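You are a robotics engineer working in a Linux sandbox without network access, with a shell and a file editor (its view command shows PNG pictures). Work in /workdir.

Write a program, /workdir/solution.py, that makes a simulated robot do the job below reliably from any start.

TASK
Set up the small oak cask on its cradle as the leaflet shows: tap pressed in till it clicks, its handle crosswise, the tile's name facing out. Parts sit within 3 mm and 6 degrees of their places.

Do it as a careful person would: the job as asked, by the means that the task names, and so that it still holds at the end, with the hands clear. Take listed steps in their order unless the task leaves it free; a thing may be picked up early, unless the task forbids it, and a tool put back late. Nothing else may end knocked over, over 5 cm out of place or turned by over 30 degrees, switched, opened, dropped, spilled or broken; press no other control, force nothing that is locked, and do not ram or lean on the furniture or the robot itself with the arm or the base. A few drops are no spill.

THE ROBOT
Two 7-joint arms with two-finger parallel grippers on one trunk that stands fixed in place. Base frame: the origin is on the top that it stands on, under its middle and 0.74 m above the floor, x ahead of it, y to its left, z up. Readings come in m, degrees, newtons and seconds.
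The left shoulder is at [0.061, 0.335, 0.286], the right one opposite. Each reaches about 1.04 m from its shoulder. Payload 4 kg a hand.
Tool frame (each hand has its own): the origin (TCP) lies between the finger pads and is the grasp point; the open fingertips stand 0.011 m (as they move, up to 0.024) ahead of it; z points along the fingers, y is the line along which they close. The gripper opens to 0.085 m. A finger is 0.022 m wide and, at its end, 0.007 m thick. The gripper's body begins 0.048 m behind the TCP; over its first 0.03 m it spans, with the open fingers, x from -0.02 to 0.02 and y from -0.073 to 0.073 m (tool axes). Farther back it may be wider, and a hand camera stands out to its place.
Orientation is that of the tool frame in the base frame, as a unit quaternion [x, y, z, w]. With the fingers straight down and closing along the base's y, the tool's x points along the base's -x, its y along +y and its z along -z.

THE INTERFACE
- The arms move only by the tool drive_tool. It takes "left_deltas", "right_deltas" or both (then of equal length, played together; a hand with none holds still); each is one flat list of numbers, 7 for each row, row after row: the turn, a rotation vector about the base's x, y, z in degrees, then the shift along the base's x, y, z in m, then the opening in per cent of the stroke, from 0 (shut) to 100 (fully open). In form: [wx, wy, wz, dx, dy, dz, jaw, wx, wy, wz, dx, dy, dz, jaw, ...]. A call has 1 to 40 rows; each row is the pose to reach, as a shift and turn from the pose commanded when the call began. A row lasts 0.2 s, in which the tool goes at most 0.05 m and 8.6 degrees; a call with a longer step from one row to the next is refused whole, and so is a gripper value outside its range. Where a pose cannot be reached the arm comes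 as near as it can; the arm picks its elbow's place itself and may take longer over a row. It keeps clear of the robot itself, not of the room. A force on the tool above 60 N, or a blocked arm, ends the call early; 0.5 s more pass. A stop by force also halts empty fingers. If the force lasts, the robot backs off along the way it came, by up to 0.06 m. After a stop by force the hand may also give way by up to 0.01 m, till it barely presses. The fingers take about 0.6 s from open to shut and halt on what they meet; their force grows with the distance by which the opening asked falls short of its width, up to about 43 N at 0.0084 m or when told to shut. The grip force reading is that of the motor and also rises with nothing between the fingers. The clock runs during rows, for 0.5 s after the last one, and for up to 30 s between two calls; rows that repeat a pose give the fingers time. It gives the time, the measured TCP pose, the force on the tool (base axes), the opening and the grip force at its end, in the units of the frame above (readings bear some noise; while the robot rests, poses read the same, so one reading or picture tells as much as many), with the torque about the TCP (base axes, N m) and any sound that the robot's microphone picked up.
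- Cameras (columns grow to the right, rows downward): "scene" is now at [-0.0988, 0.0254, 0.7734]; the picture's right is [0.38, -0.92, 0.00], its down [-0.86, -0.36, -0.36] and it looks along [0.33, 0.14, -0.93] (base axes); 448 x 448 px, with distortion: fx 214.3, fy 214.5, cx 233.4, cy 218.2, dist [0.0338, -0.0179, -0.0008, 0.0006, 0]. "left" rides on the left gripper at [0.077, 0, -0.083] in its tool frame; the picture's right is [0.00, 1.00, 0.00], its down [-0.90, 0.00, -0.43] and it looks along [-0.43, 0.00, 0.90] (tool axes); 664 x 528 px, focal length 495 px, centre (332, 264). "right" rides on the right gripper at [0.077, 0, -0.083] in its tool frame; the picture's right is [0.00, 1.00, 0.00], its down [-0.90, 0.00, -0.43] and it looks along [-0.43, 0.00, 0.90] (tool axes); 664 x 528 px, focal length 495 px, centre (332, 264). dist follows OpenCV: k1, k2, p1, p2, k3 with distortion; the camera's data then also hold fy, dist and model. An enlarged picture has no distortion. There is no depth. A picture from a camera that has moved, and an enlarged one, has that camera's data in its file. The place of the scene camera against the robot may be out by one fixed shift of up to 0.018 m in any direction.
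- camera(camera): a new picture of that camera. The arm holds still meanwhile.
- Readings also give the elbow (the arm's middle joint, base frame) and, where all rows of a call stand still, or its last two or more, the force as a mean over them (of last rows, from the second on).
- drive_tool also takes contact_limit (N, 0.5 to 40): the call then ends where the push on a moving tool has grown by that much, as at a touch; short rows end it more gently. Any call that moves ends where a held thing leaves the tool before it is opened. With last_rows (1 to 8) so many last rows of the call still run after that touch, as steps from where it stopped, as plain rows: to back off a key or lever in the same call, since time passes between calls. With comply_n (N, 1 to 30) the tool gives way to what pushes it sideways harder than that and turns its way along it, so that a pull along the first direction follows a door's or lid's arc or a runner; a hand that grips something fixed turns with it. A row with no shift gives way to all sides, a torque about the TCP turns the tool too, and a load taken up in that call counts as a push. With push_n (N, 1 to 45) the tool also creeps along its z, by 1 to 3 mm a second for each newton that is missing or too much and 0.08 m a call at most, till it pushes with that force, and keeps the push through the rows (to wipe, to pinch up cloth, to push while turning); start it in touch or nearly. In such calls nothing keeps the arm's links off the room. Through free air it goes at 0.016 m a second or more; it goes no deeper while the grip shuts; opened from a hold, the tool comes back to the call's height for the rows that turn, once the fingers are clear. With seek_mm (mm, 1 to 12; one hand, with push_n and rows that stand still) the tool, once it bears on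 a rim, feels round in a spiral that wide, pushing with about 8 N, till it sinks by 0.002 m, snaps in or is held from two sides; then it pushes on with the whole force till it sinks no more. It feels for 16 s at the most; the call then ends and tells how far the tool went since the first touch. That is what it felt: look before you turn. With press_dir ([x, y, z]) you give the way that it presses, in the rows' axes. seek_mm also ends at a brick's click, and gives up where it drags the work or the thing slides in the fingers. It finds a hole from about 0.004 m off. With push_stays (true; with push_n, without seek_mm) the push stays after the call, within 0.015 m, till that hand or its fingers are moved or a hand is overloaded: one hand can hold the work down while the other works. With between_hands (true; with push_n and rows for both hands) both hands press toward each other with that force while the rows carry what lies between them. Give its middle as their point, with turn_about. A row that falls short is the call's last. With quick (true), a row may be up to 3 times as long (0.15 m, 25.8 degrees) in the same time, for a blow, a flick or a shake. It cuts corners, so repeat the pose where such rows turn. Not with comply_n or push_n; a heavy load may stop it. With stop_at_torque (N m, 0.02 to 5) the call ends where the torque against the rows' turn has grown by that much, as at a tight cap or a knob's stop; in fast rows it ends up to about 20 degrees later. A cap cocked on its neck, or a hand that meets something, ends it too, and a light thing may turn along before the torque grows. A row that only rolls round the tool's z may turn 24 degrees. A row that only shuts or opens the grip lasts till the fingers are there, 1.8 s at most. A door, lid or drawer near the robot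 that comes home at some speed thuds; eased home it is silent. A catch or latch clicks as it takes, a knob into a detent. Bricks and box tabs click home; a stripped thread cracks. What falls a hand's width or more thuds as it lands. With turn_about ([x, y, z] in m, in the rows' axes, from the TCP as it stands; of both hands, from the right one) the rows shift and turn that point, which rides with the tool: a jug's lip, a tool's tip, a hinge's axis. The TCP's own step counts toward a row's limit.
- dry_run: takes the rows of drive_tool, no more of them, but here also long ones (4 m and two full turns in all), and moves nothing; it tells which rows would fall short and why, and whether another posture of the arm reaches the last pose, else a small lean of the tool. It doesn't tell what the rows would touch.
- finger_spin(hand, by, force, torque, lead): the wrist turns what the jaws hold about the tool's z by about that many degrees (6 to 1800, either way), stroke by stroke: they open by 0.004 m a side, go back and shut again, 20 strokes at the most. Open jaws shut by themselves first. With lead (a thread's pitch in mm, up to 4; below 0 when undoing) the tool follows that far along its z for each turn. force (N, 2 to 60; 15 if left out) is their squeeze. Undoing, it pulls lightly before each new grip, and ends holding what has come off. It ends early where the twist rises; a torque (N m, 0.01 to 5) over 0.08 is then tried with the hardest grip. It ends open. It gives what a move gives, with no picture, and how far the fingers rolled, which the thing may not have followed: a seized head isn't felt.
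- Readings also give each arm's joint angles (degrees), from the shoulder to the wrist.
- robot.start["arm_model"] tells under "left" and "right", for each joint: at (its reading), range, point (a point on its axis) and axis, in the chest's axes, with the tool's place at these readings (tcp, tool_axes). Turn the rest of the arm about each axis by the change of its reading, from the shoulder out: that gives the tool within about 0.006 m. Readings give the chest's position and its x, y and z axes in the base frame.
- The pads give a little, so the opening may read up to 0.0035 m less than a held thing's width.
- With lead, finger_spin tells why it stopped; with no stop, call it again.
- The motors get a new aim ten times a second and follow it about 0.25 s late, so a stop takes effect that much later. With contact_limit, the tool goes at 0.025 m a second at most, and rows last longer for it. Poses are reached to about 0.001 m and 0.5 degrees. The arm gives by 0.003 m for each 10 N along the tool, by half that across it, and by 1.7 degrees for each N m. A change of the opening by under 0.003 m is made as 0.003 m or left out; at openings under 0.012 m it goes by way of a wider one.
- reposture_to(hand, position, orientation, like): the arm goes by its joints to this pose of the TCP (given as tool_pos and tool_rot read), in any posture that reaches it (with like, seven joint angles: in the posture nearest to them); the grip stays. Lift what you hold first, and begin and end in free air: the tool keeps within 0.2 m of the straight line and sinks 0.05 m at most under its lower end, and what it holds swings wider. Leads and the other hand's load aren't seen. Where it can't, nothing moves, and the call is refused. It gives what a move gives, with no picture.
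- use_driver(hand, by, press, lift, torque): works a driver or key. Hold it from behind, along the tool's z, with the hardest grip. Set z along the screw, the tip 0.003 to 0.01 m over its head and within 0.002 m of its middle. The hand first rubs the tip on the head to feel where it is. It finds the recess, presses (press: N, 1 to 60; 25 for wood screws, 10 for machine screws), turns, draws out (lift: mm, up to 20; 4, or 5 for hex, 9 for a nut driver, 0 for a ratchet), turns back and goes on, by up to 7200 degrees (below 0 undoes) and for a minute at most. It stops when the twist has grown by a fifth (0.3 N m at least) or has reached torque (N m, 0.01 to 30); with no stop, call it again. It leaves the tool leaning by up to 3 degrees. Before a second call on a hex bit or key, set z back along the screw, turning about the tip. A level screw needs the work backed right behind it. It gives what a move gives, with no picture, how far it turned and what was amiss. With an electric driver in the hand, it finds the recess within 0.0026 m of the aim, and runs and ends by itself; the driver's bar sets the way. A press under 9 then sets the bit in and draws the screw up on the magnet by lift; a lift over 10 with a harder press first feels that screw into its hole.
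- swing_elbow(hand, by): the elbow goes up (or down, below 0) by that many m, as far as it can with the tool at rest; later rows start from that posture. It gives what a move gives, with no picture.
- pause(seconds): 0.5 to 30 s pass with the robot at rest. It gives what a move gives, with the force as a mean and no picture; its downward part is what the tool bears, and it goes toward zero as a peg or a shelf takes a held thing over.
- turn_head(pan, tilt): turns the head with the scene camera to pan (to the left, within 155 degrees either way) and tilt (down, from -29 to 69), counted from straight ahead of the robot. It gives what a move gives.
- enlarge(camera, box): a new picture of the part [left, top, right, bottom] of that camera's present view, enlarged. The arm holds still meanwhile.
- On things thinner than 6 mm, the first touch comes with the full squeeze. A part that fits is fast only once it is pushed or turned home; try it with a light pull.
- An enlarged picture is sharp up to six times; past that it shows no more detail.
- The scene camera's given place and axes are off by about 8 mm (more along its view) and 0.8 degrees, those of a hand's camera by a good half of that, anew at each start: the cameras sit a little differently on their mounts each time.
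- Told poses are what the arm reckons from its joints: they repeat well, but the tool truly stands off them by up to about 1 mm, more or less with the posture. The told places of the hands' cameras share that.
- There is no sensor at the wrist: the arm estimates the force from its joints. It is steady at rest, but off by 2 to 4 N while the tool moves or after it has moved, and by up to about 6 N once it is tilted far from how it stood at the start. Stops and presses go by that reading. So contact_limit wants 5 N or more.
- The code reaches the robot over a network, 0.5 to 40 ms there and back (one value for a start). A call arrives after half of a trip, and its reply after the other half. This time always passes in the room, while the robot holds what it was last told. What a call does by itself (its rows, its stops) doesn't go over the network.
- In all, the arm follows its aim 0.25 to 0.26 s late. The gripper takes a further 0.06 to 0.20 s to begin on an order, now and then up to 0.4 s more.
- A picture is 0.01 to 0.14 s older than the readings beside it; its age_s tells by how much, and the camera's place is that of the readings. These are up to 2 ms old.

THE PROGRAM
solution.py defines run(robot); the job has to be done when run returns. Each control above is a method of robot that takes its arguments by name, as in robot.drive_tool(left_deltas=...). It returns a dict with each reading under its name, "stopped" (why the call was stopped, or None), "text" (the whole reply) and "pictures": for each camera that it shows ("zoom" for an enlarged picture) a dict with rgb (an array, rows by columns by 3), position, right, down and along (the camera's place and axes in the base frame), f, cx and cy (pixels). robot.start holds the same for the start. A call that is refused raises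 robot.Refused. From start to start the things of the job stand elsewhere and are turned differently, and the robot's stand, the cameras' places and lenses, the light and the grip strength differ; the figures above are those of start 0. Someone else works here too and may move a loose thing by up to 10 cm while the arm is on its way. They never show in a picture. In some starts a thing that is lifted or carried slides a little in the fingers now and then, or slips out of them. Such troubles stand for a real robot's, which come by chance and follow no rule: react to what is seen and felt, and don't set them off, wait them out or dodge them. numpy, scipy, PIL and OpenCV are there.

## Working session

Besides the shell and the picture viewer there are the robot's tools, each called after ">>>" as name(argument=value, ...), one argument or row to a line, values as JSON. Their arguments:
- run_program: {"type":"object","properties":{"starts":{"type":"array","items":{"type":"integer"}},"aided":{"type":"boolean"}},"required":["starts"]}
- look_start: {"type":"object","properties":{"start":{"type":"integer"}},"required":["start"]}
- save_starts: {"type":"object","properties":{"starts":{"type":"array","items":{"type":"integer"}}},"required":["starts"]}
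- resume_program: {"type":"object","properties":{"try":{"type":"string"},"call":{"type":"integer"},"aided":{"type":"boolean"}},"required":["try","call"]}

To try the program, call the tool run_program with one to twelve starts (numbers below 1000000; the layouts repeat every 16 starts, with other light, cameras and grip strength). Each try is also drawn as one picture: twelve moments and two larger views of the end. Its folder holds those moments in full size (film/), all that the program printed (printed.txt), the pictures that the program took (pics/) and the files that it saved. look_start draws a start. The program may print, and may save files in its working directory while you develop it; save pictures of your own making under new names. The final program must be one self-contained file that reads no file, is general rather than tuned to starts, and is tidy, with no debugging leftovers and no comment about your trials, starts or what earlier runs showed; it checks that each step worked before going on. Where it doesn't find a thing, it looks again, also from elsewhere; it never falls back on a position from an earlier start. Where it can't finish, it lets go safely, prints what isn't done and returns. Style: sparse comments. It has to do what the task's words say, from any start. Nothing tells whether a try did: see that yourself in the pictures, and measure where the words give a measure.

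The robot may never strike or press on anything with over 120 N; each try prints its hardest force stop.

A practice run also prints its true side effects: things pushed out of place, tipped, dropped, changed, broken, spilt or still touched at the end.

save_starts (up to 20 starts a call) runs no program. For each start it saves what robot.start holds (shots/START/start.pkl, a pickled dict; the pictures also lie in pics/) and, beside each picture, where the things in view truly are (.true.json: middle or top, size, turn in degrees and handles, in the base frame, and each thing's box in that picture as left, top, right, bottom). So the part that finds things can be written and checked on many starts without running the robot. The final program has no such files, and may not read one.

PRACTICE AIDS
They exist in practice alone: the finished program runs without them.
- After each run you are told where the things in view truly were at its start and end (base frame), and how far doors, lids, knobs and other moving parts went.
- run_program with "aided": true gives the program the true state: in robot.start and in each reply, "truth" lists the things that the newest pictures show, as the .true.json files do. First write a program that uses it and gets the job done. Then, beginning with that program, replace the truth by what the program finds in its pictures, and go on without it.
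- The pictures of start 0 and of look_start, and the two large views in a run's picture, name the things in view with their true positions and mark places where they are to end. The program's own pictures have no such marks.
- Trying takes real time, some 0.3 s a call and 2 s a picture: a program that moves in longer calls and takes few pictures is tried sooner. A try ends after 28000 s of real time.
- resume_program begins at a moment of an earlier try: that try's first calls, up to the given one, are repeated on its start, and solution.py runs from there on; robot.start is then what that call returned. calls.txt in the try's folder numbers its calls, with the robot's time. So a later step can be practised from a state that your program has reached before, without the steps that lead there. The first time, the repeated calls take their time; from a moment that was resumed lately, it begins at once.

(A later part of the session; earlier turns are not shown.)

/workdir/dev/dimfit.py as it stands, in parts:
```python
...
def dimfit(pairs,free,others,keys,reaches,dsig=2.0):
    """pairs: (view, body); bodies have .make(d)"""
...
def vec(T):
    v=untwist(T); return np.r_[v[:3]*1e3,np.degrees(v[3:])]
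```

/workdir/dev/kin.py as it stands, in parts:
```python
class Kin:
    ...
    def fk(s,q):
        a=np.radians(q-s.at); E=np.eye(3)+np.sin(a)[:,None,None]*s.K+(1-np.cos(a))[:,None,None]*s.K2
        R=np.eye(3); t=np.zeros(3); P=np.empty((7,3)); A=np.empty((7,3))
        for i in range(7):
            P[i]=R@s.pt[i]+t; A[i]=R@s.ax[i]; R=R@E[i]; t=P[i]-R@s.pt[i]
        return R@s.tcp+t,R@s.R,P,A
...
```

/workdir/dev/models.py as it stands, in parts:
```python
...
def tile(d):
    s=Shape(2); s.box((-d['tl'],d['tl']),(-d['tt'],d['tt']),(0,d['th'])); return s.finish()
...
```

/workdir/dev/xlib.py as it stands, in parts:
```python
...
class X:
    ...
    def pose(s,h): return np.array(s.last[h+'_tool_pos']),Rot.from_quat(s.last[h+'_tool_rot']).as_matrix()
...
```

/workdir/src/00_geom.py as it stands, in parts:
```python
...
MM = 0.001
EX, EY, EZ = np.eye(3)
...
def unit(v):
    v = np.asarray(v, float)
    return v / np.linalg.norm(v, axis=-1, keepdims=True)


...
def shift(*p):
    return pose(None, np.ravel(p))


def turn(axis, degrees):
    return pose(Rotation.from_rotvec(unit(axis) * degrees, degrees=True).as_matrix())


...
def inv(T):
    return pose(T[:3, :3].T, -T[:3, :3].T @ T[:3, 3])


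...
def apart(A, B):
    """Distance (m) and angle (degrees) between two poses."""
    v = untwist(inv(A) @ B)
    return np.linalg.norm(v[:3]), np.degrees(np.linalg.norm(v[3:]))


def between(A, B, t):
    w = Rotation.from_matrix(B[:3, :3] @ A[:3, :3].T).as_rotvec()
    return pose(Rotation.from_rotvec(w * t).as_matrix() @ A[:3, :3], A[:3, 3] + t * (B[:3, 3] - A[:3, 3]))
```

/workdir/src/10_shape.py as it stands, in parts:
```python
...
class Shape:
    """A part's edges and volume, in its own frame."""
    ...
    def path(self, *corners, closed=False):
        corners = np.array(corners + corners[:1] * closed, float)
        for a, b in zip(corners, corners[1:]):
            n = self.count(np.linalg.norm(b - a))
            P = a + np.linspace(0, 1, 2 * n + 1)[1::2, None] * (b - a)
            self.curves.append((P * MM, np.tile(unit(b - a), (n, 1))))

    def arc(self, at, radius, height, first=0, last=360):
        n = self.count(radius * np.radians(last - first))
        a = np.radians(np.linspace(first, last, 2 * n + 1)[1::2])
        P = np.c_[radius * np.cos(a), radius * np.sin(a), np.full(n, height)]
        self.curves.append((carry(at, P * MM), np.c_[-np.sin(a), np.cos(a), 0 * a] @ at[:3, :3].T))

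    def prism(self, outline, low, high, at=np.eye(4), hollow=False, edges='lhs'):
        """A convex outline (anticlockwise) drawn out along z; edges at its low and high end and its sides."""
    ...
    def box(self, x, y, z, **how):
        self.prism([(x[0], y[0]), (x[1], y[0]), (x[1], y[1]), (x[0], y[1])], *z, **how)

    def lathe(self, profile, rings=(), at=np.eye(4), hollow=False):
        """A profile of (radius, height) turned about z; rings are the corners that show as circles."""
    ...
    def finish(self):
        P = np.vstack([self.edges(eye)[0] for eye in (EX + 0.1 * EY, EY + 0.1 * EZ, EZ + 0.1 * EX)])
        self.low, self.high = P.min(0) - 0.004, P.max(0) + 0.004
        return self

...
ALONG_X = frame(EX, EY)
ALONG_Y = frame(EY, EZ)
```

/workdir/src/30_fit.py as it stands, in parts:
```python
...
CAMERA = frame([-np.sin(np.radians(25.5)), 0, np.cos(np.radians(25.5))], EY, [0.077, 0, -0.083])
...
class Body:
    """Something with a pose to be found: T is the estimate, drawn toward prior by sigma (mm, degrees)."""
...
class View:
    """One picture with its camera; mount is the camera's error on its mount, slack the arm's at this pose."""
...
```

View /workdir/dev/m.png

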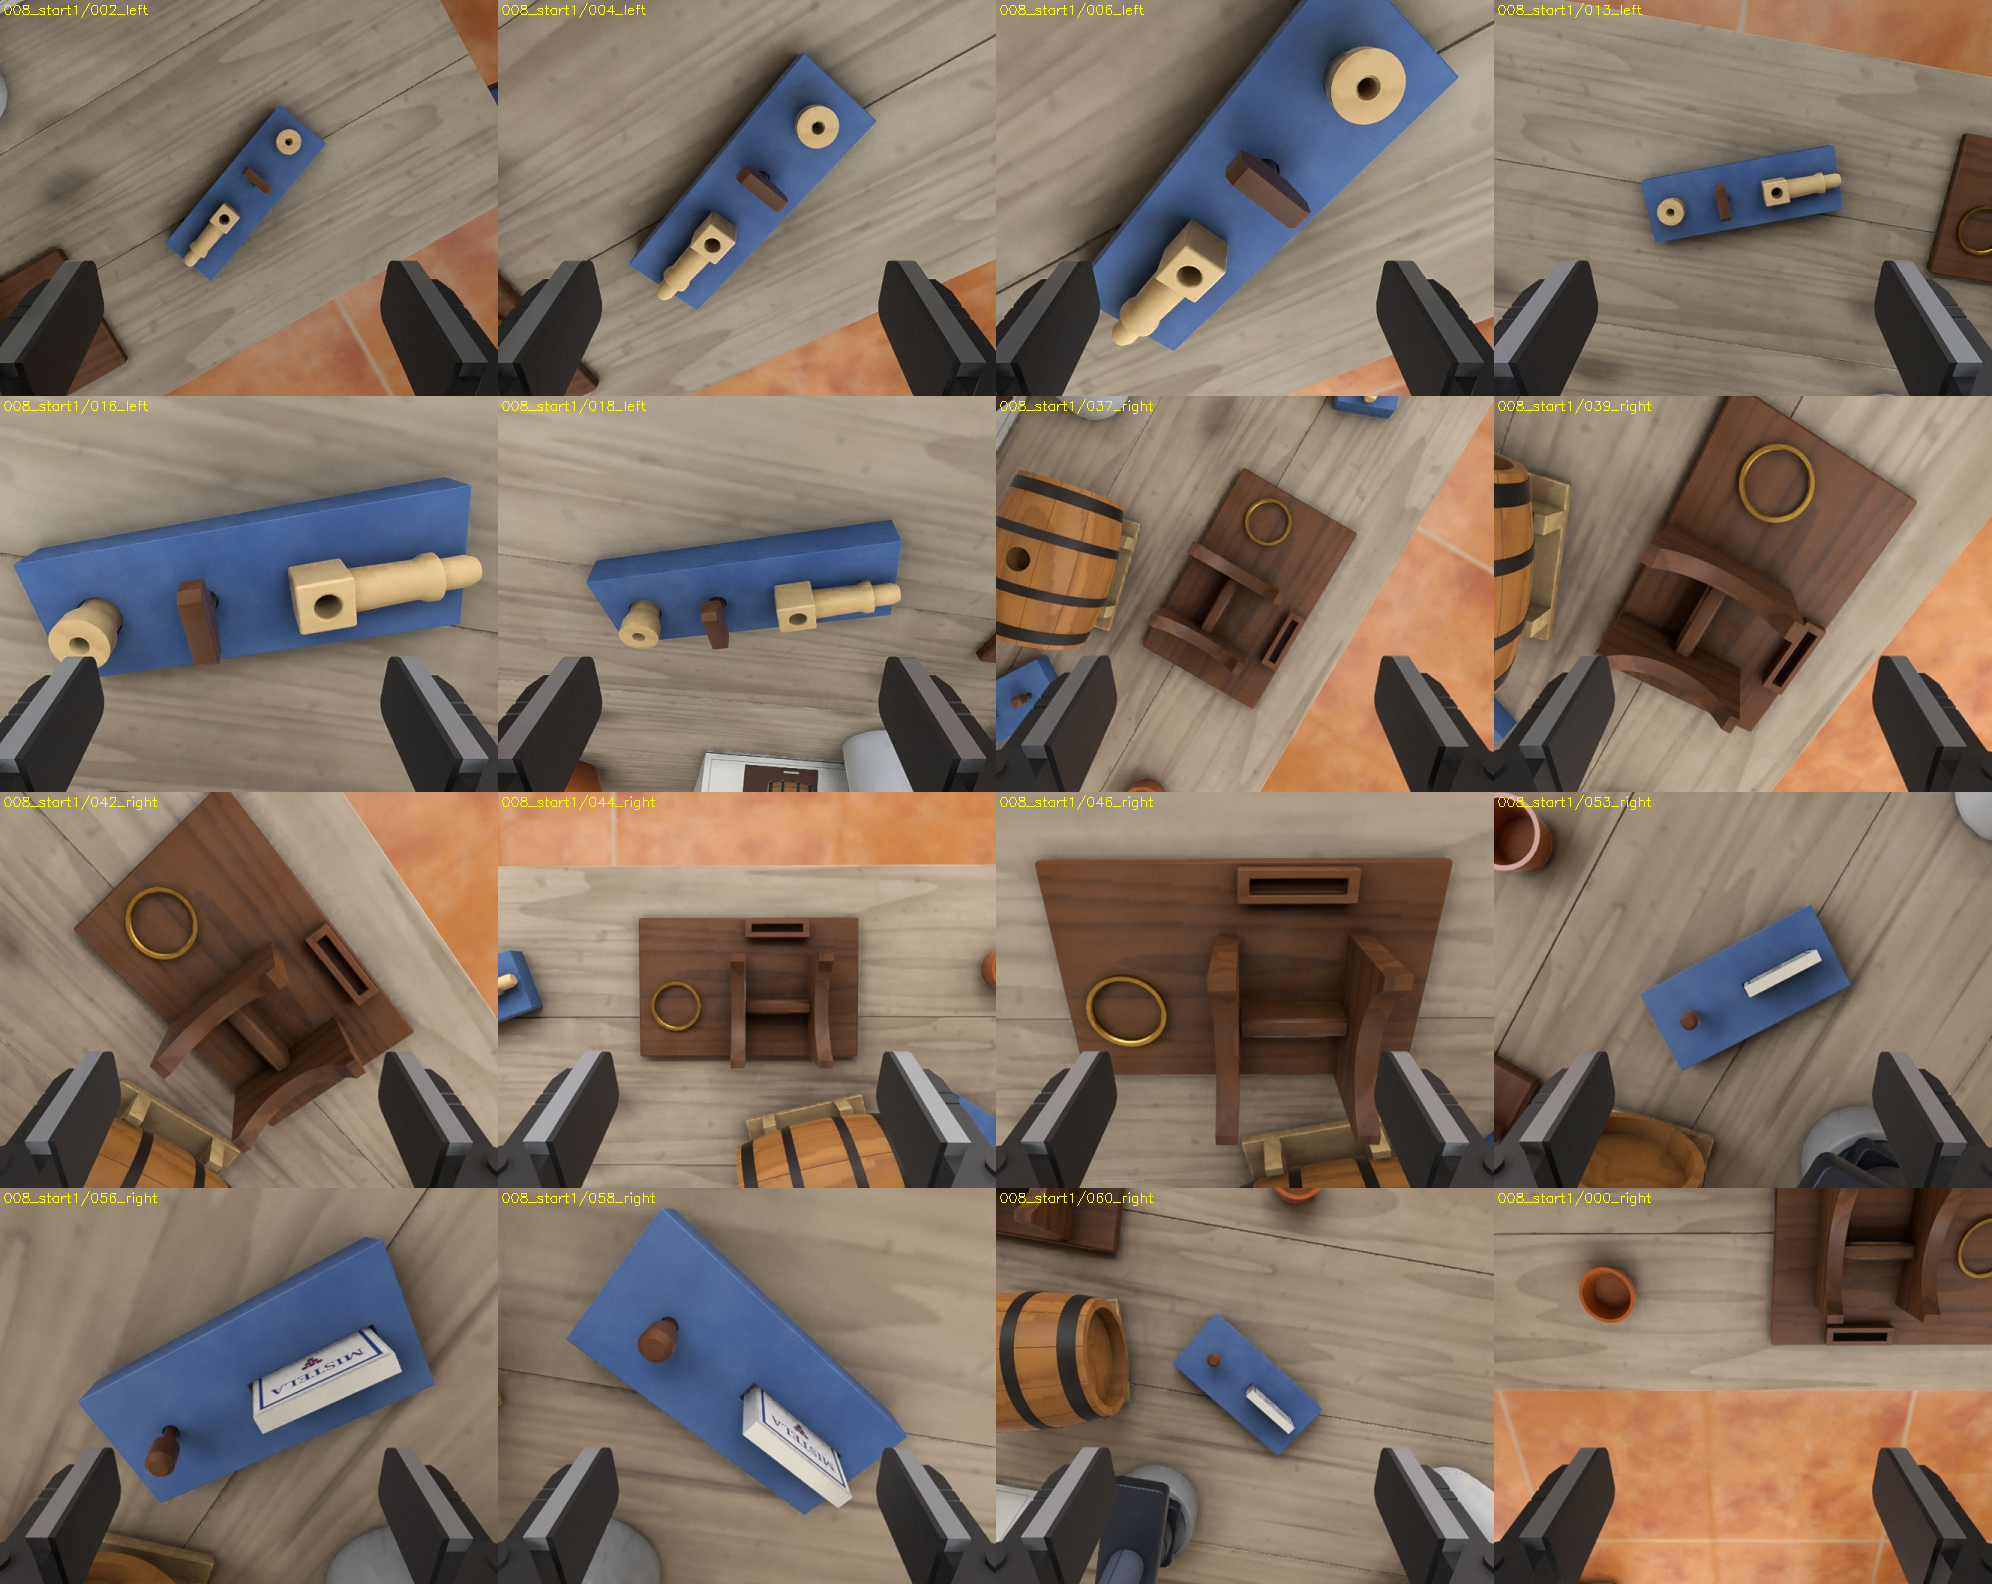

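```bash
cd /workdir && cat > dev/t10.py <<'E'
exec(open('dev/dimfit.py').read())
for run in ('008_start1','008_start3'):
    for f in sorted(glob.glob(f'runs/{run}/p*.pkl'))[::2]:
        p=pickle.load(open(f,'rb'))
        v=View(p,p['hand'],Body(None,np.eye(4)),0.085)
        print(run,p['hand'],vec(inv(pose(p['tool'][1],p['tool'][0]))@v.tool))
s=pickle.load(open('shots/1/start.pkl','rb'))
print(s['arm_model']['left'])
print(s['text'][:1500])
E
python3 dev/t10.py; cat runs/007_start1/printed.txt | cut -c1-220 | head -30; cat runs/007_start1/calls.txt | head -20 | cut -c1-200
```

```text
008_start1 left [-0.68 -0.31  0.47 -0.05 -0.18 -0.01]
008_start1 left [-0.3  -0.31  0.46  0.07 -0.17 -0.01]
008_start1 left [-0.66 -0.03  0.67 -0.22  0.01 -0.01]
008_start1 left [-0.27  0.15  0.71 -0.12  0.04  0.02]
008_start1 left [-0.07  0.19  0.93  0.04  0.2  -0.02]
008_start1 left [-0.38  0.25  0.86 -0.02 -0.01  0.05]
008_start1 left [-0.34  0.15  0.86 -0.04  0.1   0.05]
008_start1 right [-0.36  0.62 -0.26 -0.04 -0.07 -0.01]
008_start1 right [ 0.66  0.24 -0.21 -0.13  0.05  0.06]
008_start1 right [ 0.57 -0.13 -0.39 -0.04  0.23  0.06]
008_start1 right [ 0.57 -0.91 -0.09  0.04  0.14  0.05]
008_start1 right [ 0.18 -0.7  -0.37  0.07  0.18  0.09]
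008_start1 right [ 0.52  0.31 -0.08 -0.06  0.04 -0.  ]
008_start3 left [-0.18  0.53  1.07  0.08 -0.04 -0.02]
008_start3 left [ 0.33  0.52  0.72 -0.06 -0.   -0.03]
008_start3 left [-0.16 -0.07  0.68 -0.03  0.07 -0.08]
008_start3 left [ 0.18 -0.35  0.81 -0.05  0.01 -0.08]
008_start3 left [-0.01 -0.26  0.49 -0.1   0.01 -0.02]
008_start3 left [ 0.09 -0.2   0.71  0.05 -0.01 -0.01]
008_start3 left [ 0.09 -0.2   0.71  0.05 -0.01 -0.01]
008_start3 right [-0.57 -0.28 -0.58 -0.04 -0.04  0.01]
008_start3 right [-0.55  0.74 -0.49  0.   -0.   -0.03]
008_start3 right [ 0.12  0.68 -0.72 -0.03  0.01 -0.09]
008_start3 right [ 0.32  0.49 -0.24  0.01 -0.02 -0.07]
008_start3 right [ 0.48  0.07 -0.19 -0.03  0.05 -0.06]
008_start3 right [-0.03  0.82 -0.48 -0.03  0.02 -0.03]
{'at': [-24.79, 24.65, 17.46, 84.17, -7.61, 72.38, -136.92], 'range': [[-175.0, 175.0], [-126.0, 126.0], [-175.0, 175.0], [2.0, 145.0], [-175.0, 175.0], [-117.0, 117.0], [-175.0, 175.0]], 'point': [[0.06, 0.33, -0.1283], [0.0577, 0.3349, 0.0], [0.1347, 0.3774, 0.1913], [0.2185, 0.4094, 0.3817], [0.3678, 0.5402, 0.3176], [0.4417, 0.6089, 0.2855], [0.4419, 0.6086, 0.118]], 'axis': [[0.0, 0.0, -1.0], [-0.4192, 0.9079, 0.0], [0.3786, 0.1748, 0.9089], [-0.6474, 0.7518, 0.1251], [0.6965, 0.6503, -0.3034], [-0.6827, 0.7307, -0.0011], [0.0003, -0.0013, -1.0]], 'slides': [False, False, False, False, False, False, False], 'tcp': [0.4419, 0.6084, -0.024], 'tool_axes': [[-1.0, 0.0004, -0.0003], [0.0004, 1.0, -0.0013], [0.0003, -0.0013, -1.0]]}
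time: 0.0
left_tool_pos: [0.4418, 0.6082, 0.2616]
left_tool_rot: [0.0, 1.0, -0.001, 0.0]
left_ft_force: [0.0, 0.0, 0.0]
left_torque: [0.0, 0.0, 0.0]
left_grip_width: 0.0851
left_finger_force: 0.0
left_joint angles: [-24.8, 24.6, 17.5, 84.2, -7.6, 72.4, -136.9]
left_elbow: [0.2189, 0.409, 0.6672]
right_tool_pos: [0.3733, 0.0462, 0.3227]
right_tool_rot: [0.0, 1.0, 0.0, 0.0]
right_ft_force: [0.0, 0.0, 0.0]
right_torque: [0.0, 0.0, 0.0]
right_grip_width: 0.0851
right_finger_force: 0.0
right_joint angles: [49.8, 24.9, -0.4, 71.5, 0.2, 83.6, 129.8]
right_elbow: [0.1779, -0.1981, 0.667]
chest position: [0.0, -0.0, 0.286]
chest axes: [[1.0, 0.0, 0.0], [0.0, 1.0, 0.0], [0.0, 0.0, 1.0]]
move left [0.3809 0.1658 0.3306] err [-0.1  0.5 -0.2] 0.23 F [-1.8, -1.4, -1.0] w 0.0851 None J [-3.7, 26.6, -27.2, 78.3, -8.2, 99.7, -43.0] []
[ 11.78058837  53.72890673   3.31321634 133.84405668 -71.63887223
  90.1731789   97.97815061]
move right [0.2046 0.0013 0.123 ] err [-0.4 -0.4 -0.4] 0.08 F [-2.3, 1.5, 0.2] w 0.0186 None J [11.1, 71.6, 0.1, 127.9, -74.0, 84.6, 108.7] []
move right [0.1835 0.0463 0.123 ] err [ 0.6 -0.   0.1] 0.15 F [-1.8, -1.1, 0.2] w 0.0186 None J [17.1, 72.2, -4.3, 128.9, -82.5, 82.9, 110.2] []
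   cask [0.155, 0.134, 0.074] -167.0 90 chock [0.155, 0.133, 0.02] 103.0 [0.05, -0.52, -0.46] 0.0
move right [0.1842 0.0458 0.1231] err [-0.2  0.3  0.1] 0.34 F [-2.8, -0.1, 1.4] w 0.0095 None J [17.0, 72.5, -4.3, 128.7, -82.3, 83.1, 110.3] []
   cask [0.156, 0.135, 0.075] -166.0 91 chock [0.156, 0.133, 0.02] 103.0 [0.2, -0.53, -0.34] 56.7
move right [0.1842 0.0458 0.1431] err [-0.3  0.2 -0.9] 0.84 F [-2.7, 0.7, -4.6] w 0.0095 None J [17.1, 68.2, -4.3, 130.7, -82.6, 82.5, 108.1] []
   cask [0.159, 0.125, 0.081] -166.0 102 chock [0.156, 0.133, 0.02] 103.0 [-0.13, -0.42, -0.52] 56.5
move right [0.1842 0.0458 0.1531] err [-0.2 -0.8  0.7] 0.48 F [-2.0, 1.4, -5.1] w 0.0095 None J [16.6, 67.3, -4.8, 131.1, -82.0, 83.2, 107.6] []
   cask [0.159, 0.124, 0.093] -166.0 102 chock [0.156, 0.133, 0.02] 103.0 [-0.34, -0.66, -0.4] 56.4
move right [0.1842 0.0458 0.1631] err [ 0.5  0.2 -0.4] 0.39 F [-3.0, 0.5, -6.4] w 0.0095 None J [16.6, 65.6, -5.0, 132.2, -82.6, 83.1, 106.8] []
   cask [0.16, 0.125, 0.101] -166.0 102 chock [0.156, 0.133, 0.02] 103.0 [-0.21, -0.65, -0.52] 56.3
move right [0.1842 0.0458 0.1731] err [0.2 0.2 0.2] 0.24 F [-1.8, 1.7, -5.2] w 0.0095 None J [16.6, 63.4, -5.1, 132.6, -82.3, 83.0, 105.2] []
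   cask [0.159, 0.125, 0.112] -166.0 102 chock [0.156, 0.133, 0.02] 103.0 [-0.35, -0.65, -0.39] 56.6
move right [0.1842 0.0458 0.1831] err [-0.3  0.6 -0.4] 0.29 F [-1.3, 0.2, -5.0] w 0.0095 None J [17.0, 62.0, -4.6, 133.7, -82.8, 83.9, 105.0] []
   cask [0.16, 0.125, 0.121] -166.0 102 chock [0.156, 0.133, 0.02] 103.0 [-0.26, -0.63, -0.35] 56.6
move right [0.1842 0.0458 0.2031] err [ 0.3 -0.6  0.6] 0.2 F [-2.5, 0.0, -5.4] w 0.0095 None J [16.7, 57.8, -4.9, 134.5, -82.3, 84.0, 101.6] []
   cask [0.16, 0.124, 0.142] -166.0 103 chock [0.156, 0.133, 0.02] 103.0 [-0.31, -0.56, -0.56] 56.3
   cask [0.16, 0.124, 0.142] -166.0 103 chock [0.156, 0.133, 0.02] 103.0 [-0.3, -0.55, -0.57] 56.8
1 4.9 s drive_tool
2 9.2 s reposture_to
3 11.0 s drive_tool
4 16.7 s drive_tool
5 16.7 s camera
6 18.4 s drive_tool
7 18.4 s camera
8 20.9 s drive_tool
9 21.0 s camera
10 22.9 s drive_tool
11 22.9 s camera
12 24.8 s drive_tool
13 24.8 s camera
14 26.8 s drive_tool
15 26.8 s camera
16 28.7 s drive_tool
17 28.7 s camera
18 31.2 s drive_tool
19 31.2 s camera
20 31.3 s camera
```

```bash
cd /workdir && python3 - <<'E'
import pickle,numpy as np,glob
np.set_printoptions(precision=6,suppress=True)
for f in sorted(glob.glob('runs/008_start1/p*.pkl'))[9:15]:
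    p=pickle.load(open(f,'rb'))
    print({k:v for k,v in p.items() if k not in('rgb','truth','tool')}, p['tool'][0])
E
cat runs/008_start1/printed.txt | cut -c1-200 | head -20
```

```text
{'position': array([0.472 , 0.5464, 0.2934]), 'right': array([-0.7641, -0.6452, -0.0013]), 'down': array([-0.609 ,  0.7207,  0.3314]), 'along': array([-0.2129,  0.254 , -0.9435]), 'f': 494.7, 'cx': 332.0, 'cy': 264.0, 'age_s': 0.097, 'hand': 'left', 'width': 0.0851} [0.4288 0.5983 0.2035]
{'position': array([0.4209, 0.6258, 0.3326]), 'right': array([ 0.3399, -0.9404,  0.0065]), 'down': array([-0.8501, -0.3043,  0.4298]), 'along': array([-0.4022, -0.1517, -0.9029]), 'f': 494.7, 'cx': 332.0, 'cy': 264.0, 'age_s': 0.092, 'hand': 'left', 'width': 0.0593} [0.349  0.5995 0.2504]
{'position': array([0.4209, 0.6258, 0.3325]), 'right': array([ 0.3399, -0.9404,  0.0066]), 'down': array([-0.8501, -0.3042,  0.4298]), 'along': array([-0.4022, -0.1517, -0.9029]), 'f': 494.7, 'cx': 332.0, 'cy': 264.0, 'age_s': 0.094, 'hand': 'left', 'width': 0.0384} [0.349  0.5994 0.2504]
{'position': array([0.4209, 0.6258, 0.3325]), 'right': array([ 0.3399, -0.9404,  0.0066]), 'down': array([-0.8501, -0.3042,  0.4298]), 'along': array([-0.4022, -0.1517, -0.9029]), 'f': 494.7, 'cx': 332.0, 'cy': 264.0, 'age_s': 0.106, 'hand': 'left', 'width': 0.0171} [0.349  0.5994 0.2503]
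{'position': array([0.4209, 0.6258, 0.3325]), 'right': array([ 0.3399, -0.9404,  0.0066]), 'down': array([-0.8501, -0.3042,  0.4298]), 'along': array([-0.4023, -0.1517, -0.9029]), 'f': 494.7, 'cx': 332.0, 'cy': 264.0, 'age_s': 0.118, 'hand': 'left', 'width': 0.0} [0.349  0.5994 0.2503]
{'position': array([0.3497, 0.2161, 0.4693]), 'right': array([ 0.865 ,  0.5017, -0.0045]), 'down': array([ 0.5015, -0.8643,  0.0378]), 'along': array([ 0.015 , -0.035 , -0.9992]), 'f': 494.7, 'cx': 332.0, 'cy': 264.0, 'age_s': 0.106, 'hand': 'right', 'width': 0.0851} [0.3675 0.1832 0.3625]
move left [0.3489 0.5481 0.3549] err [0.1 0.5 0.5] 0.18 F [-2.4, -1.9, -1.8] w 0.0851 None J [-11.4, 15.9, 14.0, 83.8, 15.5, 94.3, -125.2] []
move left [0.3006 0.576  0.2039] err [-0.8 -0.6 -0.4] 0.08 F [0.4, -2.7, 0.8] w 0.0851 None J [-26.8, 13.3, 17.5, 112.9, 1.6, 55.9, -107.1] []
move left [0.3229 0.5631 0.1096] err [ 0.   0.4 -0.1] 0.14 F [-1.5, -1.9, -2.1] w 0.0851 None J [-32.2, 23.3, 12.2, 120.8, -7.5, 36.7, -100.6] []
move left [0.3314 0.5671 0.1096] err [ 1.  -0.3  0.2] 0.4 F [-2.2, -2.7, -1.0] w 0.0851 None J [-46.3, 24.3, -7.1, 118.9, 5.5, 36.9, -44.9] []
move left [0.3207 0.5336 0.205 ] err [-0.4  0.4  0.6] 0.33 F [-0.1, -1.2, -2.1] w 0.0851 None J [-25.9, 1.0, -3.4, 132.8, 31.7, 33.7, -72.2] []
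move left [0.3506 0.5626 0.3251] err [ 0.4 -0.5 -0.7] 0.47 F [-0.7, -1.7, -2.2] w 0.0851 None J [-29.9, -0.7, 16.3, 106.2, -10.0, 62.0, 40.3] []
move left [0.3381 0.5604 0.1096] err [-0.7 -0.2 -0.7] 0.19 F [0.0, -0.4, 0.0] w 0.0851 None J [-25.8, 24.4, 18.8, 119.7, -12.9, 37.5, 43.2] []
move left [0.4262 0.576  0.1575] err [0.5 0.2 1.1] 0.32 F [-2.1, -1.3, -2.3] w 0.0851 None J [-18.7, 39.9, 18.9, 81.9, -4.0, 77.4, 26.5] []
move left [0.2752 0.4687 0.2039] err [ 0.3 -0.1 -0.4] 0.56 F [1.2, -0.1, 0.5] w 0.0851 None J [-31.9, 0.9, 7.4, 127.5, -6.7, 51.9, 93.8] []
move left [0.4284 0.5973 0.2039] err [ 0.4  1.  -0.4] 0.52 F [1.2, -0.5, -0.2] w 0.0851 None J [-34.6, 25.4, 8.2, 94.2, -10.8, 61.2, 97.1] []
move left [0.35 0.6  0.25] err [-1.  -0.5  0.4] 0.35 F [1.5, -2.7, -0.5] w 0.0851 None J [-23.6, 15.7, 25.5, 100.3, -7.5, 65.8, 31.4] []
move left [0.349  0.5995 0.2504] err [0. 0. 0.] 0.11 F [1.3, -2.7, -0.5] w 0.0593 None J [-23.6, 15.7, 25.4, 100.3, -7.5, 65.8, 31.4] []
move left [0.349  0.5995 0.2504] err [ 0.  -0.1  0. ] 0.0 F [1.4, -2.7, -0.5] w 0.0384 None J [-23.6, 15.7, 25.4, 100.3, -7.5, 65.8, 31.4] []
move left [0.349  0.5994 0.2504] err [ 0.   0.  -0.1] 0.11 F [1.4, -2.7, -0.4] w 0.0171 None J [-23.6, 15.7, 25.4, 100.3, -7.5, 65.8, 31.4] []
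move left [0.349  0.5994 0.2503] err [0. 0. 0.] 0.0 F [1.4, -2.7, -0.4] w 0.0 None J [-23.6, 15.7, 25.4, 100.3, -7.5, 65.8, 31.4] []
move right [0.3 0.  0.3] err [-0.3 -0.1  0.5] 0.28 F [0.9, 0.6, 0.6] w 0.0851 None J [59.5, 14.2, 7.3, 91.4, -1.8, 74.4, 68.0] []
move right [0.3669 0.1831 0.3629] err [ 0.6  0.1 -0.4] 0.34 F [-0.4, -0.1, 0.8] w 0.0851 None J [49.3, 34.2, 3.7, 53.6, -24.7, 86.1, 74.1] []
move right [0.339  0.2314 0.2119] err [-0.9 -0.1 -0.8] 0.31 F [0.0, 0.2, 0.5] w 0.0851 None J [65.3, 45.6, 9.7, 55.8, -12.1, 76.4, 64.1] []
move right [0.3778 0.228  0.2119] err [ 1.  -0.1  1.2] 0.36 F [0.5, -0.4, 0.5] w 0.0851 None J [71.5, 47.4, 27.0, 54.8, -20.2, 76.2, 0.4] []
move right [0.3331 0.202  0.3329] err [-1.1  0.1  0.4] 0.29 F [-0.2, 1.3, -1.2] w 0.0851 None J [97.4, 39.7, 51.1, 59.6, -10.1, 79.1, -56.7] []
```

```bash
cd /workdir && cat > src/20_parts.py <<'E'


# ---------------------------------------------------------------- the parts, as the leaflet draws them

def cradle_shape():
    """Origin: the bench under the seated cask's middle; x to the slot, y to the ring."""
    s = Shape(5)
    s.box((-60.5, 101.5), (-94, 159.8), (0, 10.8))
    s.box((78.1, 97.9), (-35.8, 35.8), (10.8, 24), edges='hs')
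    s.box((-5.3, 5.3), (-36, 36), (10.8, 40.5), edges='h')
    saddle = shift(0, 0, 0.1185) @ ALONG_Y
    s.lathe([(60, -60), (60, 60)], at=saddle, hollow=True)
    for near, far in ((36, 50), (-50, -36)):
        s.box((-56, 56), (near, far), (10.8, 83), edges='s')
        for side in (1, -1):
            s.path((48 * side, near, 83), (56 * side, near, 83), (56 * side, far, 83), (48 * side, far, 83))
        for y in (near, far):
            s.arc(saddle, 60, y, 128, 232)
    s.spacing = 3
    s.box((83.2, 92.8), (-29, 29), (10.8, 24.01), hollow=True, edges='h')
    for radius in (24.4, 28.2):
        s.arc(shift(0, 0.1163, 0), radius, 15.5)
    return s.finish()


def belly(y):
    return 62 - 10.1 * (y / 80) ** 2


def cask_shape():
    """Origin: its middle; y to the tap hole, z to the bung hole."""
    s = Shape(5)
    s.lathe([(belly(y), y) for y in np.linspace(-80, 80, 11)], (0, 10), ALONG_Y)
    for y in (22, 32, 62, 75, -22, -32, -62, -75):
        s.arc(ALONG_Y, belly(y) + 0.3, y)
    s.lathe([(44.8, 65.7), (44.8, 80.01)], (0, 1), ALONG_Y, True)
    s.lathe([(44.8, -80.01), (44.8, -65.7)], (0, 1), ALONG_Y, True)
    s.spacing = 1.5
    s.arc(np.eye(4), 11, 61.6)
    s.arc(shift(0, 0, -0.0265) @ ALONG_Y, 7.4, 65.7)
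    return s.finish()


def holder_shape(length):
    s = Shape(5)
    s.box((-length / 2, length / 2), (-35, 35), (0, 24))
    return s.finish()


def tile_shape():
    """Origin: the middle of its foot; the name faces -y."""
    s = Shape(2)
    s.box((-28.1, 28.1), (-4.1, 4.1), (0, 40))
    return s.finish()


def cup_shape():
    s = Shape(3)
    s.lathe([(22.4, 0), (28, 30)], (0, 1))
    s.lathe([(19.5, 5.5), (24.4, 30.01)], (0, 1), hollow=True)
    return s.finish()


def tap_shape():
    """Origin: the middle of its block; x to the tip, z to the handle's hole."""
    s = Shape(2)
    s.box((-12, 12.5), (-11.8, 11.8), (-12, 11.4))
    s.lathe([(10.2, 12.5), (9.1, 42.3), (10.9, 46.7), (10.9, 50.8), (7.3, 50.81), (7.3, 64.7), (5.6, 68.9)], (3, 6), ALONG_X)
    s.lathe([(5, -28), (5, -12)], (0,))
    s.spacing = 1.2
    s.arc(np.eye(4), 5.5, 11.4)
    return s.finish()


def handle_shape():
    """Origin: its foot; the bar runs along y."""
    s = Shape(2)
    half = [(8, 22), (19, 30), (19, 40), (15, 44)]
    s.prism(half + [(-y, z) for y, z in half[::-1]], -5, 5, ALONG_X)
    s.lathe([(3.5, 0), (5.2, 4), (5.2, 22)], (0,))
    return s.finish()


def bung_shape():
    s = Shape(2)
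    s.lathe([(8, 0), (10.7, 5), (10.7, 16), (13.6, 23.3), (13.6, 34)], (0, 3, 4))
    s.spacing = 1.2
    s.arc(np.eye(4), 4.4, 34)
    return s.finish()


def peg_shape():
    s = Shape(1.2)
    s.lathe([(2, 0), (3.8, 3), (3.8, 19.6), (6.35, 24), (6.35, 36), (4, 39)], (0, 5))
    return s.finish()


def fingertip(width):
    """How far the fingertips stand ahead of the TCP at this opening (both in m)."""
    def rise(w):
        return np.sqrt(0.057 ** 2 - (w / 2 - 0.005) ** 2)

    return 0.0111 + 0.0116 * (rise(width) - rise(0.085)) / (rise(0) - rise(0.085))


def fingers(width):
    s = Shape(1.5)
    tip = fingertip(width) / MM
    for side in (1, -1):
        pad, seam, back = side * (width / MM / 2 + np.array([0.05, 1.55, 6.65]))
        s.path((11, seam, tip - 4.7), (11, seam, tip - 37.5), (11, back, tip - 37.5), (11, back, tip - 4.7))
        s.path((9.55, pad, tip - 1.4), (9.55, back, tip - 1.4))
        if width > 0.03:
            s.path((6.3, pad, tip), (-6.3, pad, tip))
            s.path((-11, pad, tip - 4.7), (-11, pad, tip - 30))
        s.box((-11, 11), sorted((pad, back)), (tip - 37.5, tip - 3), edges='')
        s.box((-8, 8), sorted((pad, back)), (tip - 37.5, tip), edges='')
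        s.box((-7, 7), sorted((pad + 3 * side, pad + 16 * side)), (tip - 70, tip - 13), edges='')
    s.low, s.high = np.array([-0.012, -0.065, -0.06]), np.array([0.012, 0.065, 0.026])
    return s
E
cat > src/40_arm.py <<'E'


# ---------------------------------------------------------------- arms

def hover(side, lean=0.0, at=(0, 0, 0)):
    """A downward tool pose with the camera toward azimuth side; lean tips the wrist toward the camera's side."""
    return shift(at) @ turn(EZ, side) @ turn(EY, lean) @ turn(EX, 180)


def gaze(target, distance, side, slant=0.0):
    """The tool pose whose camera looks at target from azimuth side, slant degrees off the vertical."""
    T = hover(side, slant - 25.5)
    camera = T @ CAMERA
    return shift(target - distance * camera[:3, 2] - camera[:3, 3]) @ T


def back(T, distance):
    return T @ shift(0, 0, -distance)


def above(T, height):
    return shift(0, 0, height) @ T


def euler(order, angles):
    return Rotation.from_euler(order, angles).as_matrix()


class Arm:
    """An arm's joint angles in closed form, good to a few degrees."""
    SWIVELS = np.radians(np.arange(-90, 91, 10))

    def __init__(self, start, name):
        model = start['arm_model'][name]
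        points = np.array(model['point']) @ start['chest axes'] + start['chest position']
        self.shoulder = np.r_[points[0, :2], points[1, 2]]
        self.upper, self.fore = np.linalg.norm(points[[3, 5]] - points[[1, 3]], axis=1)
        self.reach = np.linalg.norm(np.subtract(model['tcp'], model['point'][5]))
        self.low, self.high = np.array(model['range']).T
        up = np.sign(model['axis'][0][2])
        self.signs = np.array([up, 1, -up, 1, -up, 1, -up])

    def postures(self, T):
        """Joint angles for each swivel of the elbow and either wrist flip, and the degrees left to the nearest limit."""
        wrist = back(T, self.reach)[:3, 3] - self.shoulder
        span = np.clip(np.linalg.norm(wrist), 0.12, self.upper + self.fore - 1e-4)
        line = unit(wrist)
        along = (span ** 2 + self.upper ** 2 - self.fore ** 2) / (2 * span)
        up = unit(EZ - line * line[2])
        round_ = np.outer(np.cos(self.SWIVELS), up) + np.outer(np.sin(self.SWIVELS), np.cross(line, up))
        elbow = along * line + np.sqrt(self.upper ** 2 - along ** 2) * round_
        q = np.zeros((len(elbow), 7))
        q[:, 0], q[:, 1] = np.arctan2(elbow[:, 1], elbow[:, 0]), np.arccos(elbow[:, 2] / self.upper)
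        behind = elbow[:, :2] @ wrist[:2] < 0
        q[behind, 0] += np.pi
        q[behind, 1] *= -1
        fore = np.einsum('nji,nj->ni', euler('ZY', q[:, :2]), unit(span * line - elbow))
        q[:, 2], q[:, 3] = np.arctan2(fore[:, 1], fore[:, 0]), np.arccos(fore[:, 2])
        rest = (euler('ZY', q[:, :2]) @ euler('ZY', q[:, 2:4])).transpose(0, 2, 1) @ T[:3, :3] @ np.diag([-1, -1, 1])
        q[:, 4], q[:, 5] = np.arctan2(rest[:, 1, 2], rest[:, 0, 2]), np.arccos(np.clip(rest[:, 2, 2], -1, 1))
        q[:, 6] = np.arctan2(rest[:, 2, 1], -rest[:, 2, 0])
        flipped = q * [1, 1, 1, 1, 1, -1, 1] + np.pi * np.array([0, 0, 0, 0, 1, 0, 1])
        q = (np.degrees(np.vstack([q, flipped])) * self.signs + 180) % 360 - 180
        margin = np.minimum(q - self.low, self.high - q)
        margin[:, 3] = np.minimum(2 * margin[:, 3], q[:, 3] - 15)
        return q, margin.min(1)

    def follow(self, path):
        """The best posture to begin a chain of poses with, and its worth: below 0 where it cannot be followed."""
        q, margin = map(np.array, zip(*(self.postures(T) for T in path)))
        torn = (np.abs(np.diff(q, axis=0)) > 170).any((0, 2))
        worth = np.minimum(margin.min(0) - 4, 20) - 100 * torn
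        best = np.argmax(worth - np.tile(np.abs(np.degrees(self.SWIVELS)), 2) / 5 - 0.02 * np.abs(q[0, :, 4]))
        return q[0, best], worth[best]
E
cat > dev/t11.py <<'E'
import pickle
for f in ['src/00_geom.py','src/10_shape.py','src/20_parts.py','src/30_fit.py','src/40_arm.py']: exec(open(f).read())
Rot=Rotation; exec(open('dev/kin.py').read())
np.set_printoptions(precision=1,suppress=True,linewidth=200)
s=pickle.load(open('shots/1/start.pkl','rb'))
rng=np.random.default_rng(0)
import time
for h in ('left','right'):
    a=Arm(s,h); k=Kin(s,h); print(a.shoulder*1e3,a.upper,a.fore,a.reach)
    for i in range(6):
        T=hover(rng.uniform(-120,120),rng.uniform(-60,60),[rng.uniform(.2,.5),a.shoulder[1]+rng.uniform(-.3,.3),rng.uniform(0,.3)])
        t=time.time(); q,w=a.follow([T]); t=time.time()-t
        p,R,_,_=k.fk(q); print(h,q,round(w,1),(p-T[:3,3])*1e3,apart(T,pose(R,p))[1].round(2),round(t*1e3,1))
E
python3 dev/t11.py
```

```text
[ 60. 330. 286.] 0.42083462310033376 0.31444066212880295 0.3095004684972221
left [  85.1   14.8    0.   108.9   25.5   71.9 -129.4] 20.0 [-1.4  0.  -0.1] 0.01 0.7
left [-15.1   9.5   0.  102.7 -13.6  69.7 -79. ] 20.0 [ 0.3 -1.3  0.1] 0.01 0.3
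left [  72.5   60.5   34.7   60.    19.4   99.5 -122.5] 13.5 [ 2.  -3.1 -6.6] 0.01 0.2
left [43.4 42.3  0.  99.4 23.5 77.6 21.1] 20.0 [-1.1 -1.  -0.1] 0.01 0.2
left [-43.1  41.6 -14.8  89.  -16.3  87.7 148. ] 20.0 [-1.1 -2.5  2.3] 0.01 0.2
left [  5.   64.5  11.   47.8  20.8 119.8  34.3] -6.8 [ 0.9 -1.2 -2.5] 0.01 0.2
[  60. -330.  286.] 0.4208186545294778 0.3144576919078304 0.30950008077543373
right [ 32.3  -5.7  -0.  147.2  -6.9  25.7  18.8] -8.3 [-0.7  1.1  0.1] 0.01 0.2
right [ 33.7  36.    0.   95.9   2.3  47.8 -80.7] 20.0 [-0.7  1.   0.1] 0.01 0.2
right [-31.8  15.9   0.  139.2 -57.4  19.1 102.8] 7.6 [0.8 0.9 0.2] 0.01 0.2
right [-51.   35.6   0.   76.5 -18.3  95.3 147.4] 17.7 [0.9 0.9 0.2] 0.01 0.2
right [-50.2  46.6   0.   85.3 -29.4  67.5 135.3] 20.0 [1.  0.9 0.2] 0.01 0.2
right [-19.   39.6   0.  116.2  14.3  22.3 -78.1] 20.0 [0.3 1.2 0.1] 0.01 0.2
```

```bash
cd /workdir && cat > src/45_hand.py <<'E'


class Hand:
    """One arm with its gripper and camera."""
    CRUISE = 0.29

    def __init__(self, robot, name, readings):
        self.robot, self.name, self.readings = robot, name, readings
        self.arm = Arm(robot.start, name)
        self.mount = Body(None, np.eye(4), (4, 4, 4, 0.5, 0.5, 0.5))
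        self.bias = np.eye(4)
        self.jaw = 100

    def call(self, control, **arguments):
        reply = getattr(self.robot, control)(**arguments)
        self.readings.update(reply)
        return reply

    def read(self, key):
        return np.array(self.readings[f'{self.name}_{key}'], float)

    @property
    def told(self):
        return pose(Rotation.from_quat(self.read('tool_rot')).as_matrix(), self.read('tool_pos'))

    @property
    def tool(self):
        return self.told @ self.bias

    @property
    def width(self):
        return float(self.read('grip_width'))

    def rows(self, way, step, swing):
        """Rows through the poses of way, slow at either end."""
        way = [self.tool, *way]
        cost = [max(d / step, a / swing, 1e-6) for d, a in map(apart, way, way[1:])]
        marks = np.r_[0, np.cumsum(cost)]
        speed = np.ones(int(np.ceil(marks[-1])) + 2 * (marks[-1] > 1.5))
        speed[[0, -1]] = 0.4
        rows = []
        for s in np.interp(np.cumsum(speed) / speed.sum() * marks[-1], marks, range(len(way))):
            i = min(int(s), len(way) - 2)
            rows.append(between(way[i], way[i + 1], s - i))
        return rows

    def deltas(self, rows, begin):
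        turns = [Rotation.from_matrix(T[:3, :3] @ begin[:3, :3].T).as_rotvec(degrees=True) for T in rows]
        return [float(v) for w, T in zip(turns, rows) for v in (*w, *(T[:3, 3] - begin[:3, 3]), self.jaw)]

    def move(self, *way, step=0.035, swing=7.0, jaw=None, rest=1, **how):
        """Drives the tool straight from pose to pose; tells why it stopped, if it did."""
        self.jaw = self.jaw if jaw is None else jaw
        begin = self.tool
        rows = self.rows(way, step, swing)
        rows += rows[-1:] * rest
        for i in range(0, len(rows), 40):
            reply = self.call('drive_tool', **{f'{self.name}_deltas': self.deltas(rows[i:i + 40], begin)}, **how)
            if reply['stopped']:
                return reply['stopped']
            begin = rows[i:i + 40][-1]
        return None

    def travel(self, path):
        """Goes over everything to the first pose of path, in a posture that can follow the rest."""
        posture, _ = self.arm.follow(path)
        over = above(path[0], max(0, self.CRUISE - path[0][2, 3]))
        if self.tool[2, 3] < self.CRUISE - 0.02:
            self.move(above(self.tool, self.CRUISE - self.tool[2, 3]))
        try:
            self.call('reposture_to', hand=self.name, position=over[:3, 3].tolist(), like=posture.tolist(),
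                      orientation=Rotation.from_matrix(over[:3, :3]).as_quat().tolist())
        except self.robot.Refused as why:
            print('refused', why)
            self.move(over)
        if apart(over, path[0])[0] > 0.001:
            self.move(path[0])

    def look(self):
        picture = self.call('camera', camera=self.name)['pictures'][self.name]
        view = View(picture, self.name, self.mount, self.width)
        view.reading = self.told
        return view
E
cat > dev/build.py <<'E'
import sys,glob
parts=sorted(glob.glob('src/*.py'))+sys.argv[1:]
open('solution.py','w').write(''.join(open(f).read() for f in parts))
E
cat > dev/hook.py <<'E'


import pickle
TRUTH={}
_call=Hand.call
_n=[0]
def _logged(self,control,**a):
    r=_call(self,control,**a)
    for t in r.get('truth') or []: TRUTH[t['name']]=t
    if control in('camera','enlarge'):
        p=dict(next(iter(r['pictures'].values()))); p.update(hand=self.name,width=self.width,told=self.told,truth=dict(TRUTH),joints=self.read('joint angles'))
        p['rgb']=cv2.imencode('.png',p['rgb'])[1]
        pickle.dump(p,open(f'p{_n[0]:03d}.pkl','wb')); _n[0]+=1
    else:
        print('  ',control,self.name,'t',r['time'],np.round(self.told[:3,3]*1e3,1),'F',r[self.name+'_ft_force'],'w',self.width,'J',np.round(self.read('joint angles')).astype(int),r['stopped'] or '')
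    return r
Hand.call=_logged
E
cat > dev/e6.py <<'E'

def run(robot):
    rd=dict(robot.start); L,R=Hand(robot,'left',rd),Hand(robot,'right',rd)
    for t in robot.start.get('truth') or []: TRUTH[t['name']]=t
    V=np.array
    for h,views in ((L,[(V([.27,.49,0]),.52,0,0),(V([.27,.49,0]),.42,-70,15),(V([.27,.49,0]),.33,70,20)]),
                    (R,[(V([.25,-.03,0]),.54,30,0),(V([.24,.17,0]),.52,90,0),(V([.27,.17,0]),.40,-10,20),(V([.22,-.07,0]),.36,100,15)])):
        for v in views:
            h.travel([gaze(*v)]); h.look()
        if h is L: h.travel([hover(30,0,[.36,.62,.3])])
E
cat > dev/e7.py <<'E'

def run(robot):
    rd=dict(robot.start); L,R=Hand(robot,'left',rd),Hand(robot,'right',rd)
    for t in robot.start.get('truth') or []: TRUTH[t['name']]=t
    V=np.array
    c=V(TRUTH['tap holder']['centre'])
    L.travel([gaze(c,.18,20,25.5)]); L.look()
    for d in [(0,0,-2)]*4+[(0.5,0,0)]*4+[(0,.3,0)]*4+[(0,0,10),(0,0,-10),(0,0,10),(0,0,-10),(0,0,10),(0,0,-10)]:
        L.move(shift(V(d)*MM)@L.tool,step=0.003); L.look()
E
python3 dev/build.py dev/hook.py dev/e7.py
```

```text
(no output)
```

>>> run_program(
  starts=[1],
  aided=true,
)

```text
start 1: the program ran to its end; ended at 35 s after 40 calls; force stops 0; side effects: none; picture: runs/009_start1/film.png
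truly, at the start (base frame, m): cask cradle middle [0.356, 0.202, 0.042], turned 90.0 degrees; name tile middle [0.147, -0.108, 0.034], turned 58.0 degrees; drip cup middle [0.377, -0.094, 0.015], turned 62.0 degrees; small oak cask middle [0.159, 0.125, 0.074], turned -167.0 degrees; tap handle middle [0.324, 0.578, 0.032], turned 110.0 degrees; cask bung middle [0.305, 0.629, 0.031], turned 110.0 degrees; vent peg middle [0.187, -0.045, 0.033], turned 58.0 degrees; wooden tap middle [0.352, 0.5, 0.028], turned -160.0 degrees; tap holder middle [0.33, 0.559, 0.012], turned 110.0 degrees; cask chock middle [0.159, 0.125, 0.02], turned 103.0 degrees; tile holder middle [0.163, -0.083, 0.012], turned 58.0 degrees
truly, at the end (base frame, m): cask cradle middle [0.356, 0.202, 0.042], turned 90.0 degrees; name tile middle [0.147, -0.108, 0.034], turned 58.0 degrees; drip cup middle [0.377, -0.094, 0.015], turned 62.0 degrees; small oak cask middle [0.159, 0.125, 0.074], turned -167.0 degrees; tap handle middle [0.324, 0.578, 0.032], turned 110.0 degrees; cask bung middle [0.305, 0.629, 0.031], turned 110.0 degrees; vent peg middle [0.187, -0.045, 0.033], turned 58.0 degrees; wooden tap middle [0.352, 0.5, 0.028], turned -160.0 degrees; tap holder middle [0.33, 0.559, 0.012], turned 110.0 degrees; cask chock middle [0.159, 0.125, 0.02], turned 103.0 degrees; tile holder middle [0.163, -0.083, 0.012], turned 58.0 degrees
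   drive_tool left t 0.9 [441.9 608.7 290.6] F [0.7, -1.7, -1.7] w 0.0851 J [ -25   24   18   80   -7   77 -137] 
   reposture_to left t 9.6 [330.1 559.2 290.1] F [0.6, -1.2, -1.7] w 0.0851 J [-42   8  -2 101   0  71  20] 
   drive_tool left t 11.9 [330.9 559.1  91.2] F [-1.1, -2.5, -0.2] w 0.0851 J [-41  26  -1 121   1  33  20] 
   drive_tool left t 12.8 [330.8 559.1  89.3] F [-1.4, -0.1, -0.6] w 0.0851 J [-41  26  -1 121   1  33  20] 
   drive_tool left t 13.8 [330.9 559.2  87.1] F [-0.5, -1.3, 0.8] w 0.0851 J [-41  26  -1 121   1  32  20] 
   drive_tool left t 14.7 [330.6 558.9  84.7] F [-0.7, 0.5, -1.0] w 0.0851 J [-41  27  -1 122   1  32  20] 
   drive_tool left t 15.7 [330.6 558.9  83.6] F [-0.8, 1.6, -1.1] w 0.0851 J [-41  27  -1 122   1  32  20] 
   drive_tool left t 16.6 [330.7 559.   83.7] F [-0.7, 1.7, -1.2] w 0.0851 J [-41  27  -1 122   1  32  20] 
   drive_tool left t 17.6 [331.5 559.6  83.9] F [-0.7, 0.2, -2.2] w 0.0851 J [-41  27  -1 121   1  32  20] 
   drive_tool left t 18.5 [332.2 558.9  83.7] F [-2.3, 1.1, 0.1] w 0.0851 J [-41  27  -1 121   1  32  19] 
   drive_tool left t 19.5 [332.9 559.4  83.6] F [-0.4, -0.3, 0.2] w 0.0851 J [-41  27  -1 121   1  32  20] 
   drive_tool left t 20.4 [332.9 559.4  83.6] F [-0.4, -0.3, 0.3] w 0.0851 J [-41  27  -1 121   1  32  20] 
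   drive_tool left t 21.4 [332.9 559.4  83.6] F [-0.4, -0.2, 0.3] w 0.0851 J [-41  27  -1 121   1  32  20] 
   drive_tool left t 22.3 [332.9 559.4  83.6] F [-0.4, -0.2, 0.2] w 0.0851 J [-41  27  -1 121   1  32  20] 
   drive_tool left t 23.3 [332.9 561.   83.6] F [-0.4, -2.6, -0.7] w 0.0851 J [-41  27  -1 121   1  32  20] 
   drive_tool left t 25.3 [332.7 560.7  93.3] F [0.2, -1.9, -4.7] w 0.0851 J [-41  26  -1 121   1  34  20] 
   drive_tool left t 27.2 [332.4 560.4  83.4] F [0.2, -2.1, 1.1] w 0.0851 J [-41  27  -1 121   1  32  20] 
   drive_tool left t 29.2 [332.5 560.3  93.8] F [-0.9, -0.9, -2.2] w 0.0851 J [-41  26  -1 121   1  34  20] 
   drive_tool left t 31.1 [332.5 560.1  83. ] F [0.8, -0.9, -2.5] w 0.0851 J [-41  27  -1 121   1  32  20] 
   drive_tool left t 33.0 [332.6 560.2  93. ] F [1.2, -3.0, -3.1] w 0.0851 J [-41  26  -1 121   1  33  20] 
   drive_tool left t 35.0 [332.7 560.3  83.5] F [-0.9, 0.6, 1.3] w 0.0851 J [-41  27  -1 121   1  32  20]
```

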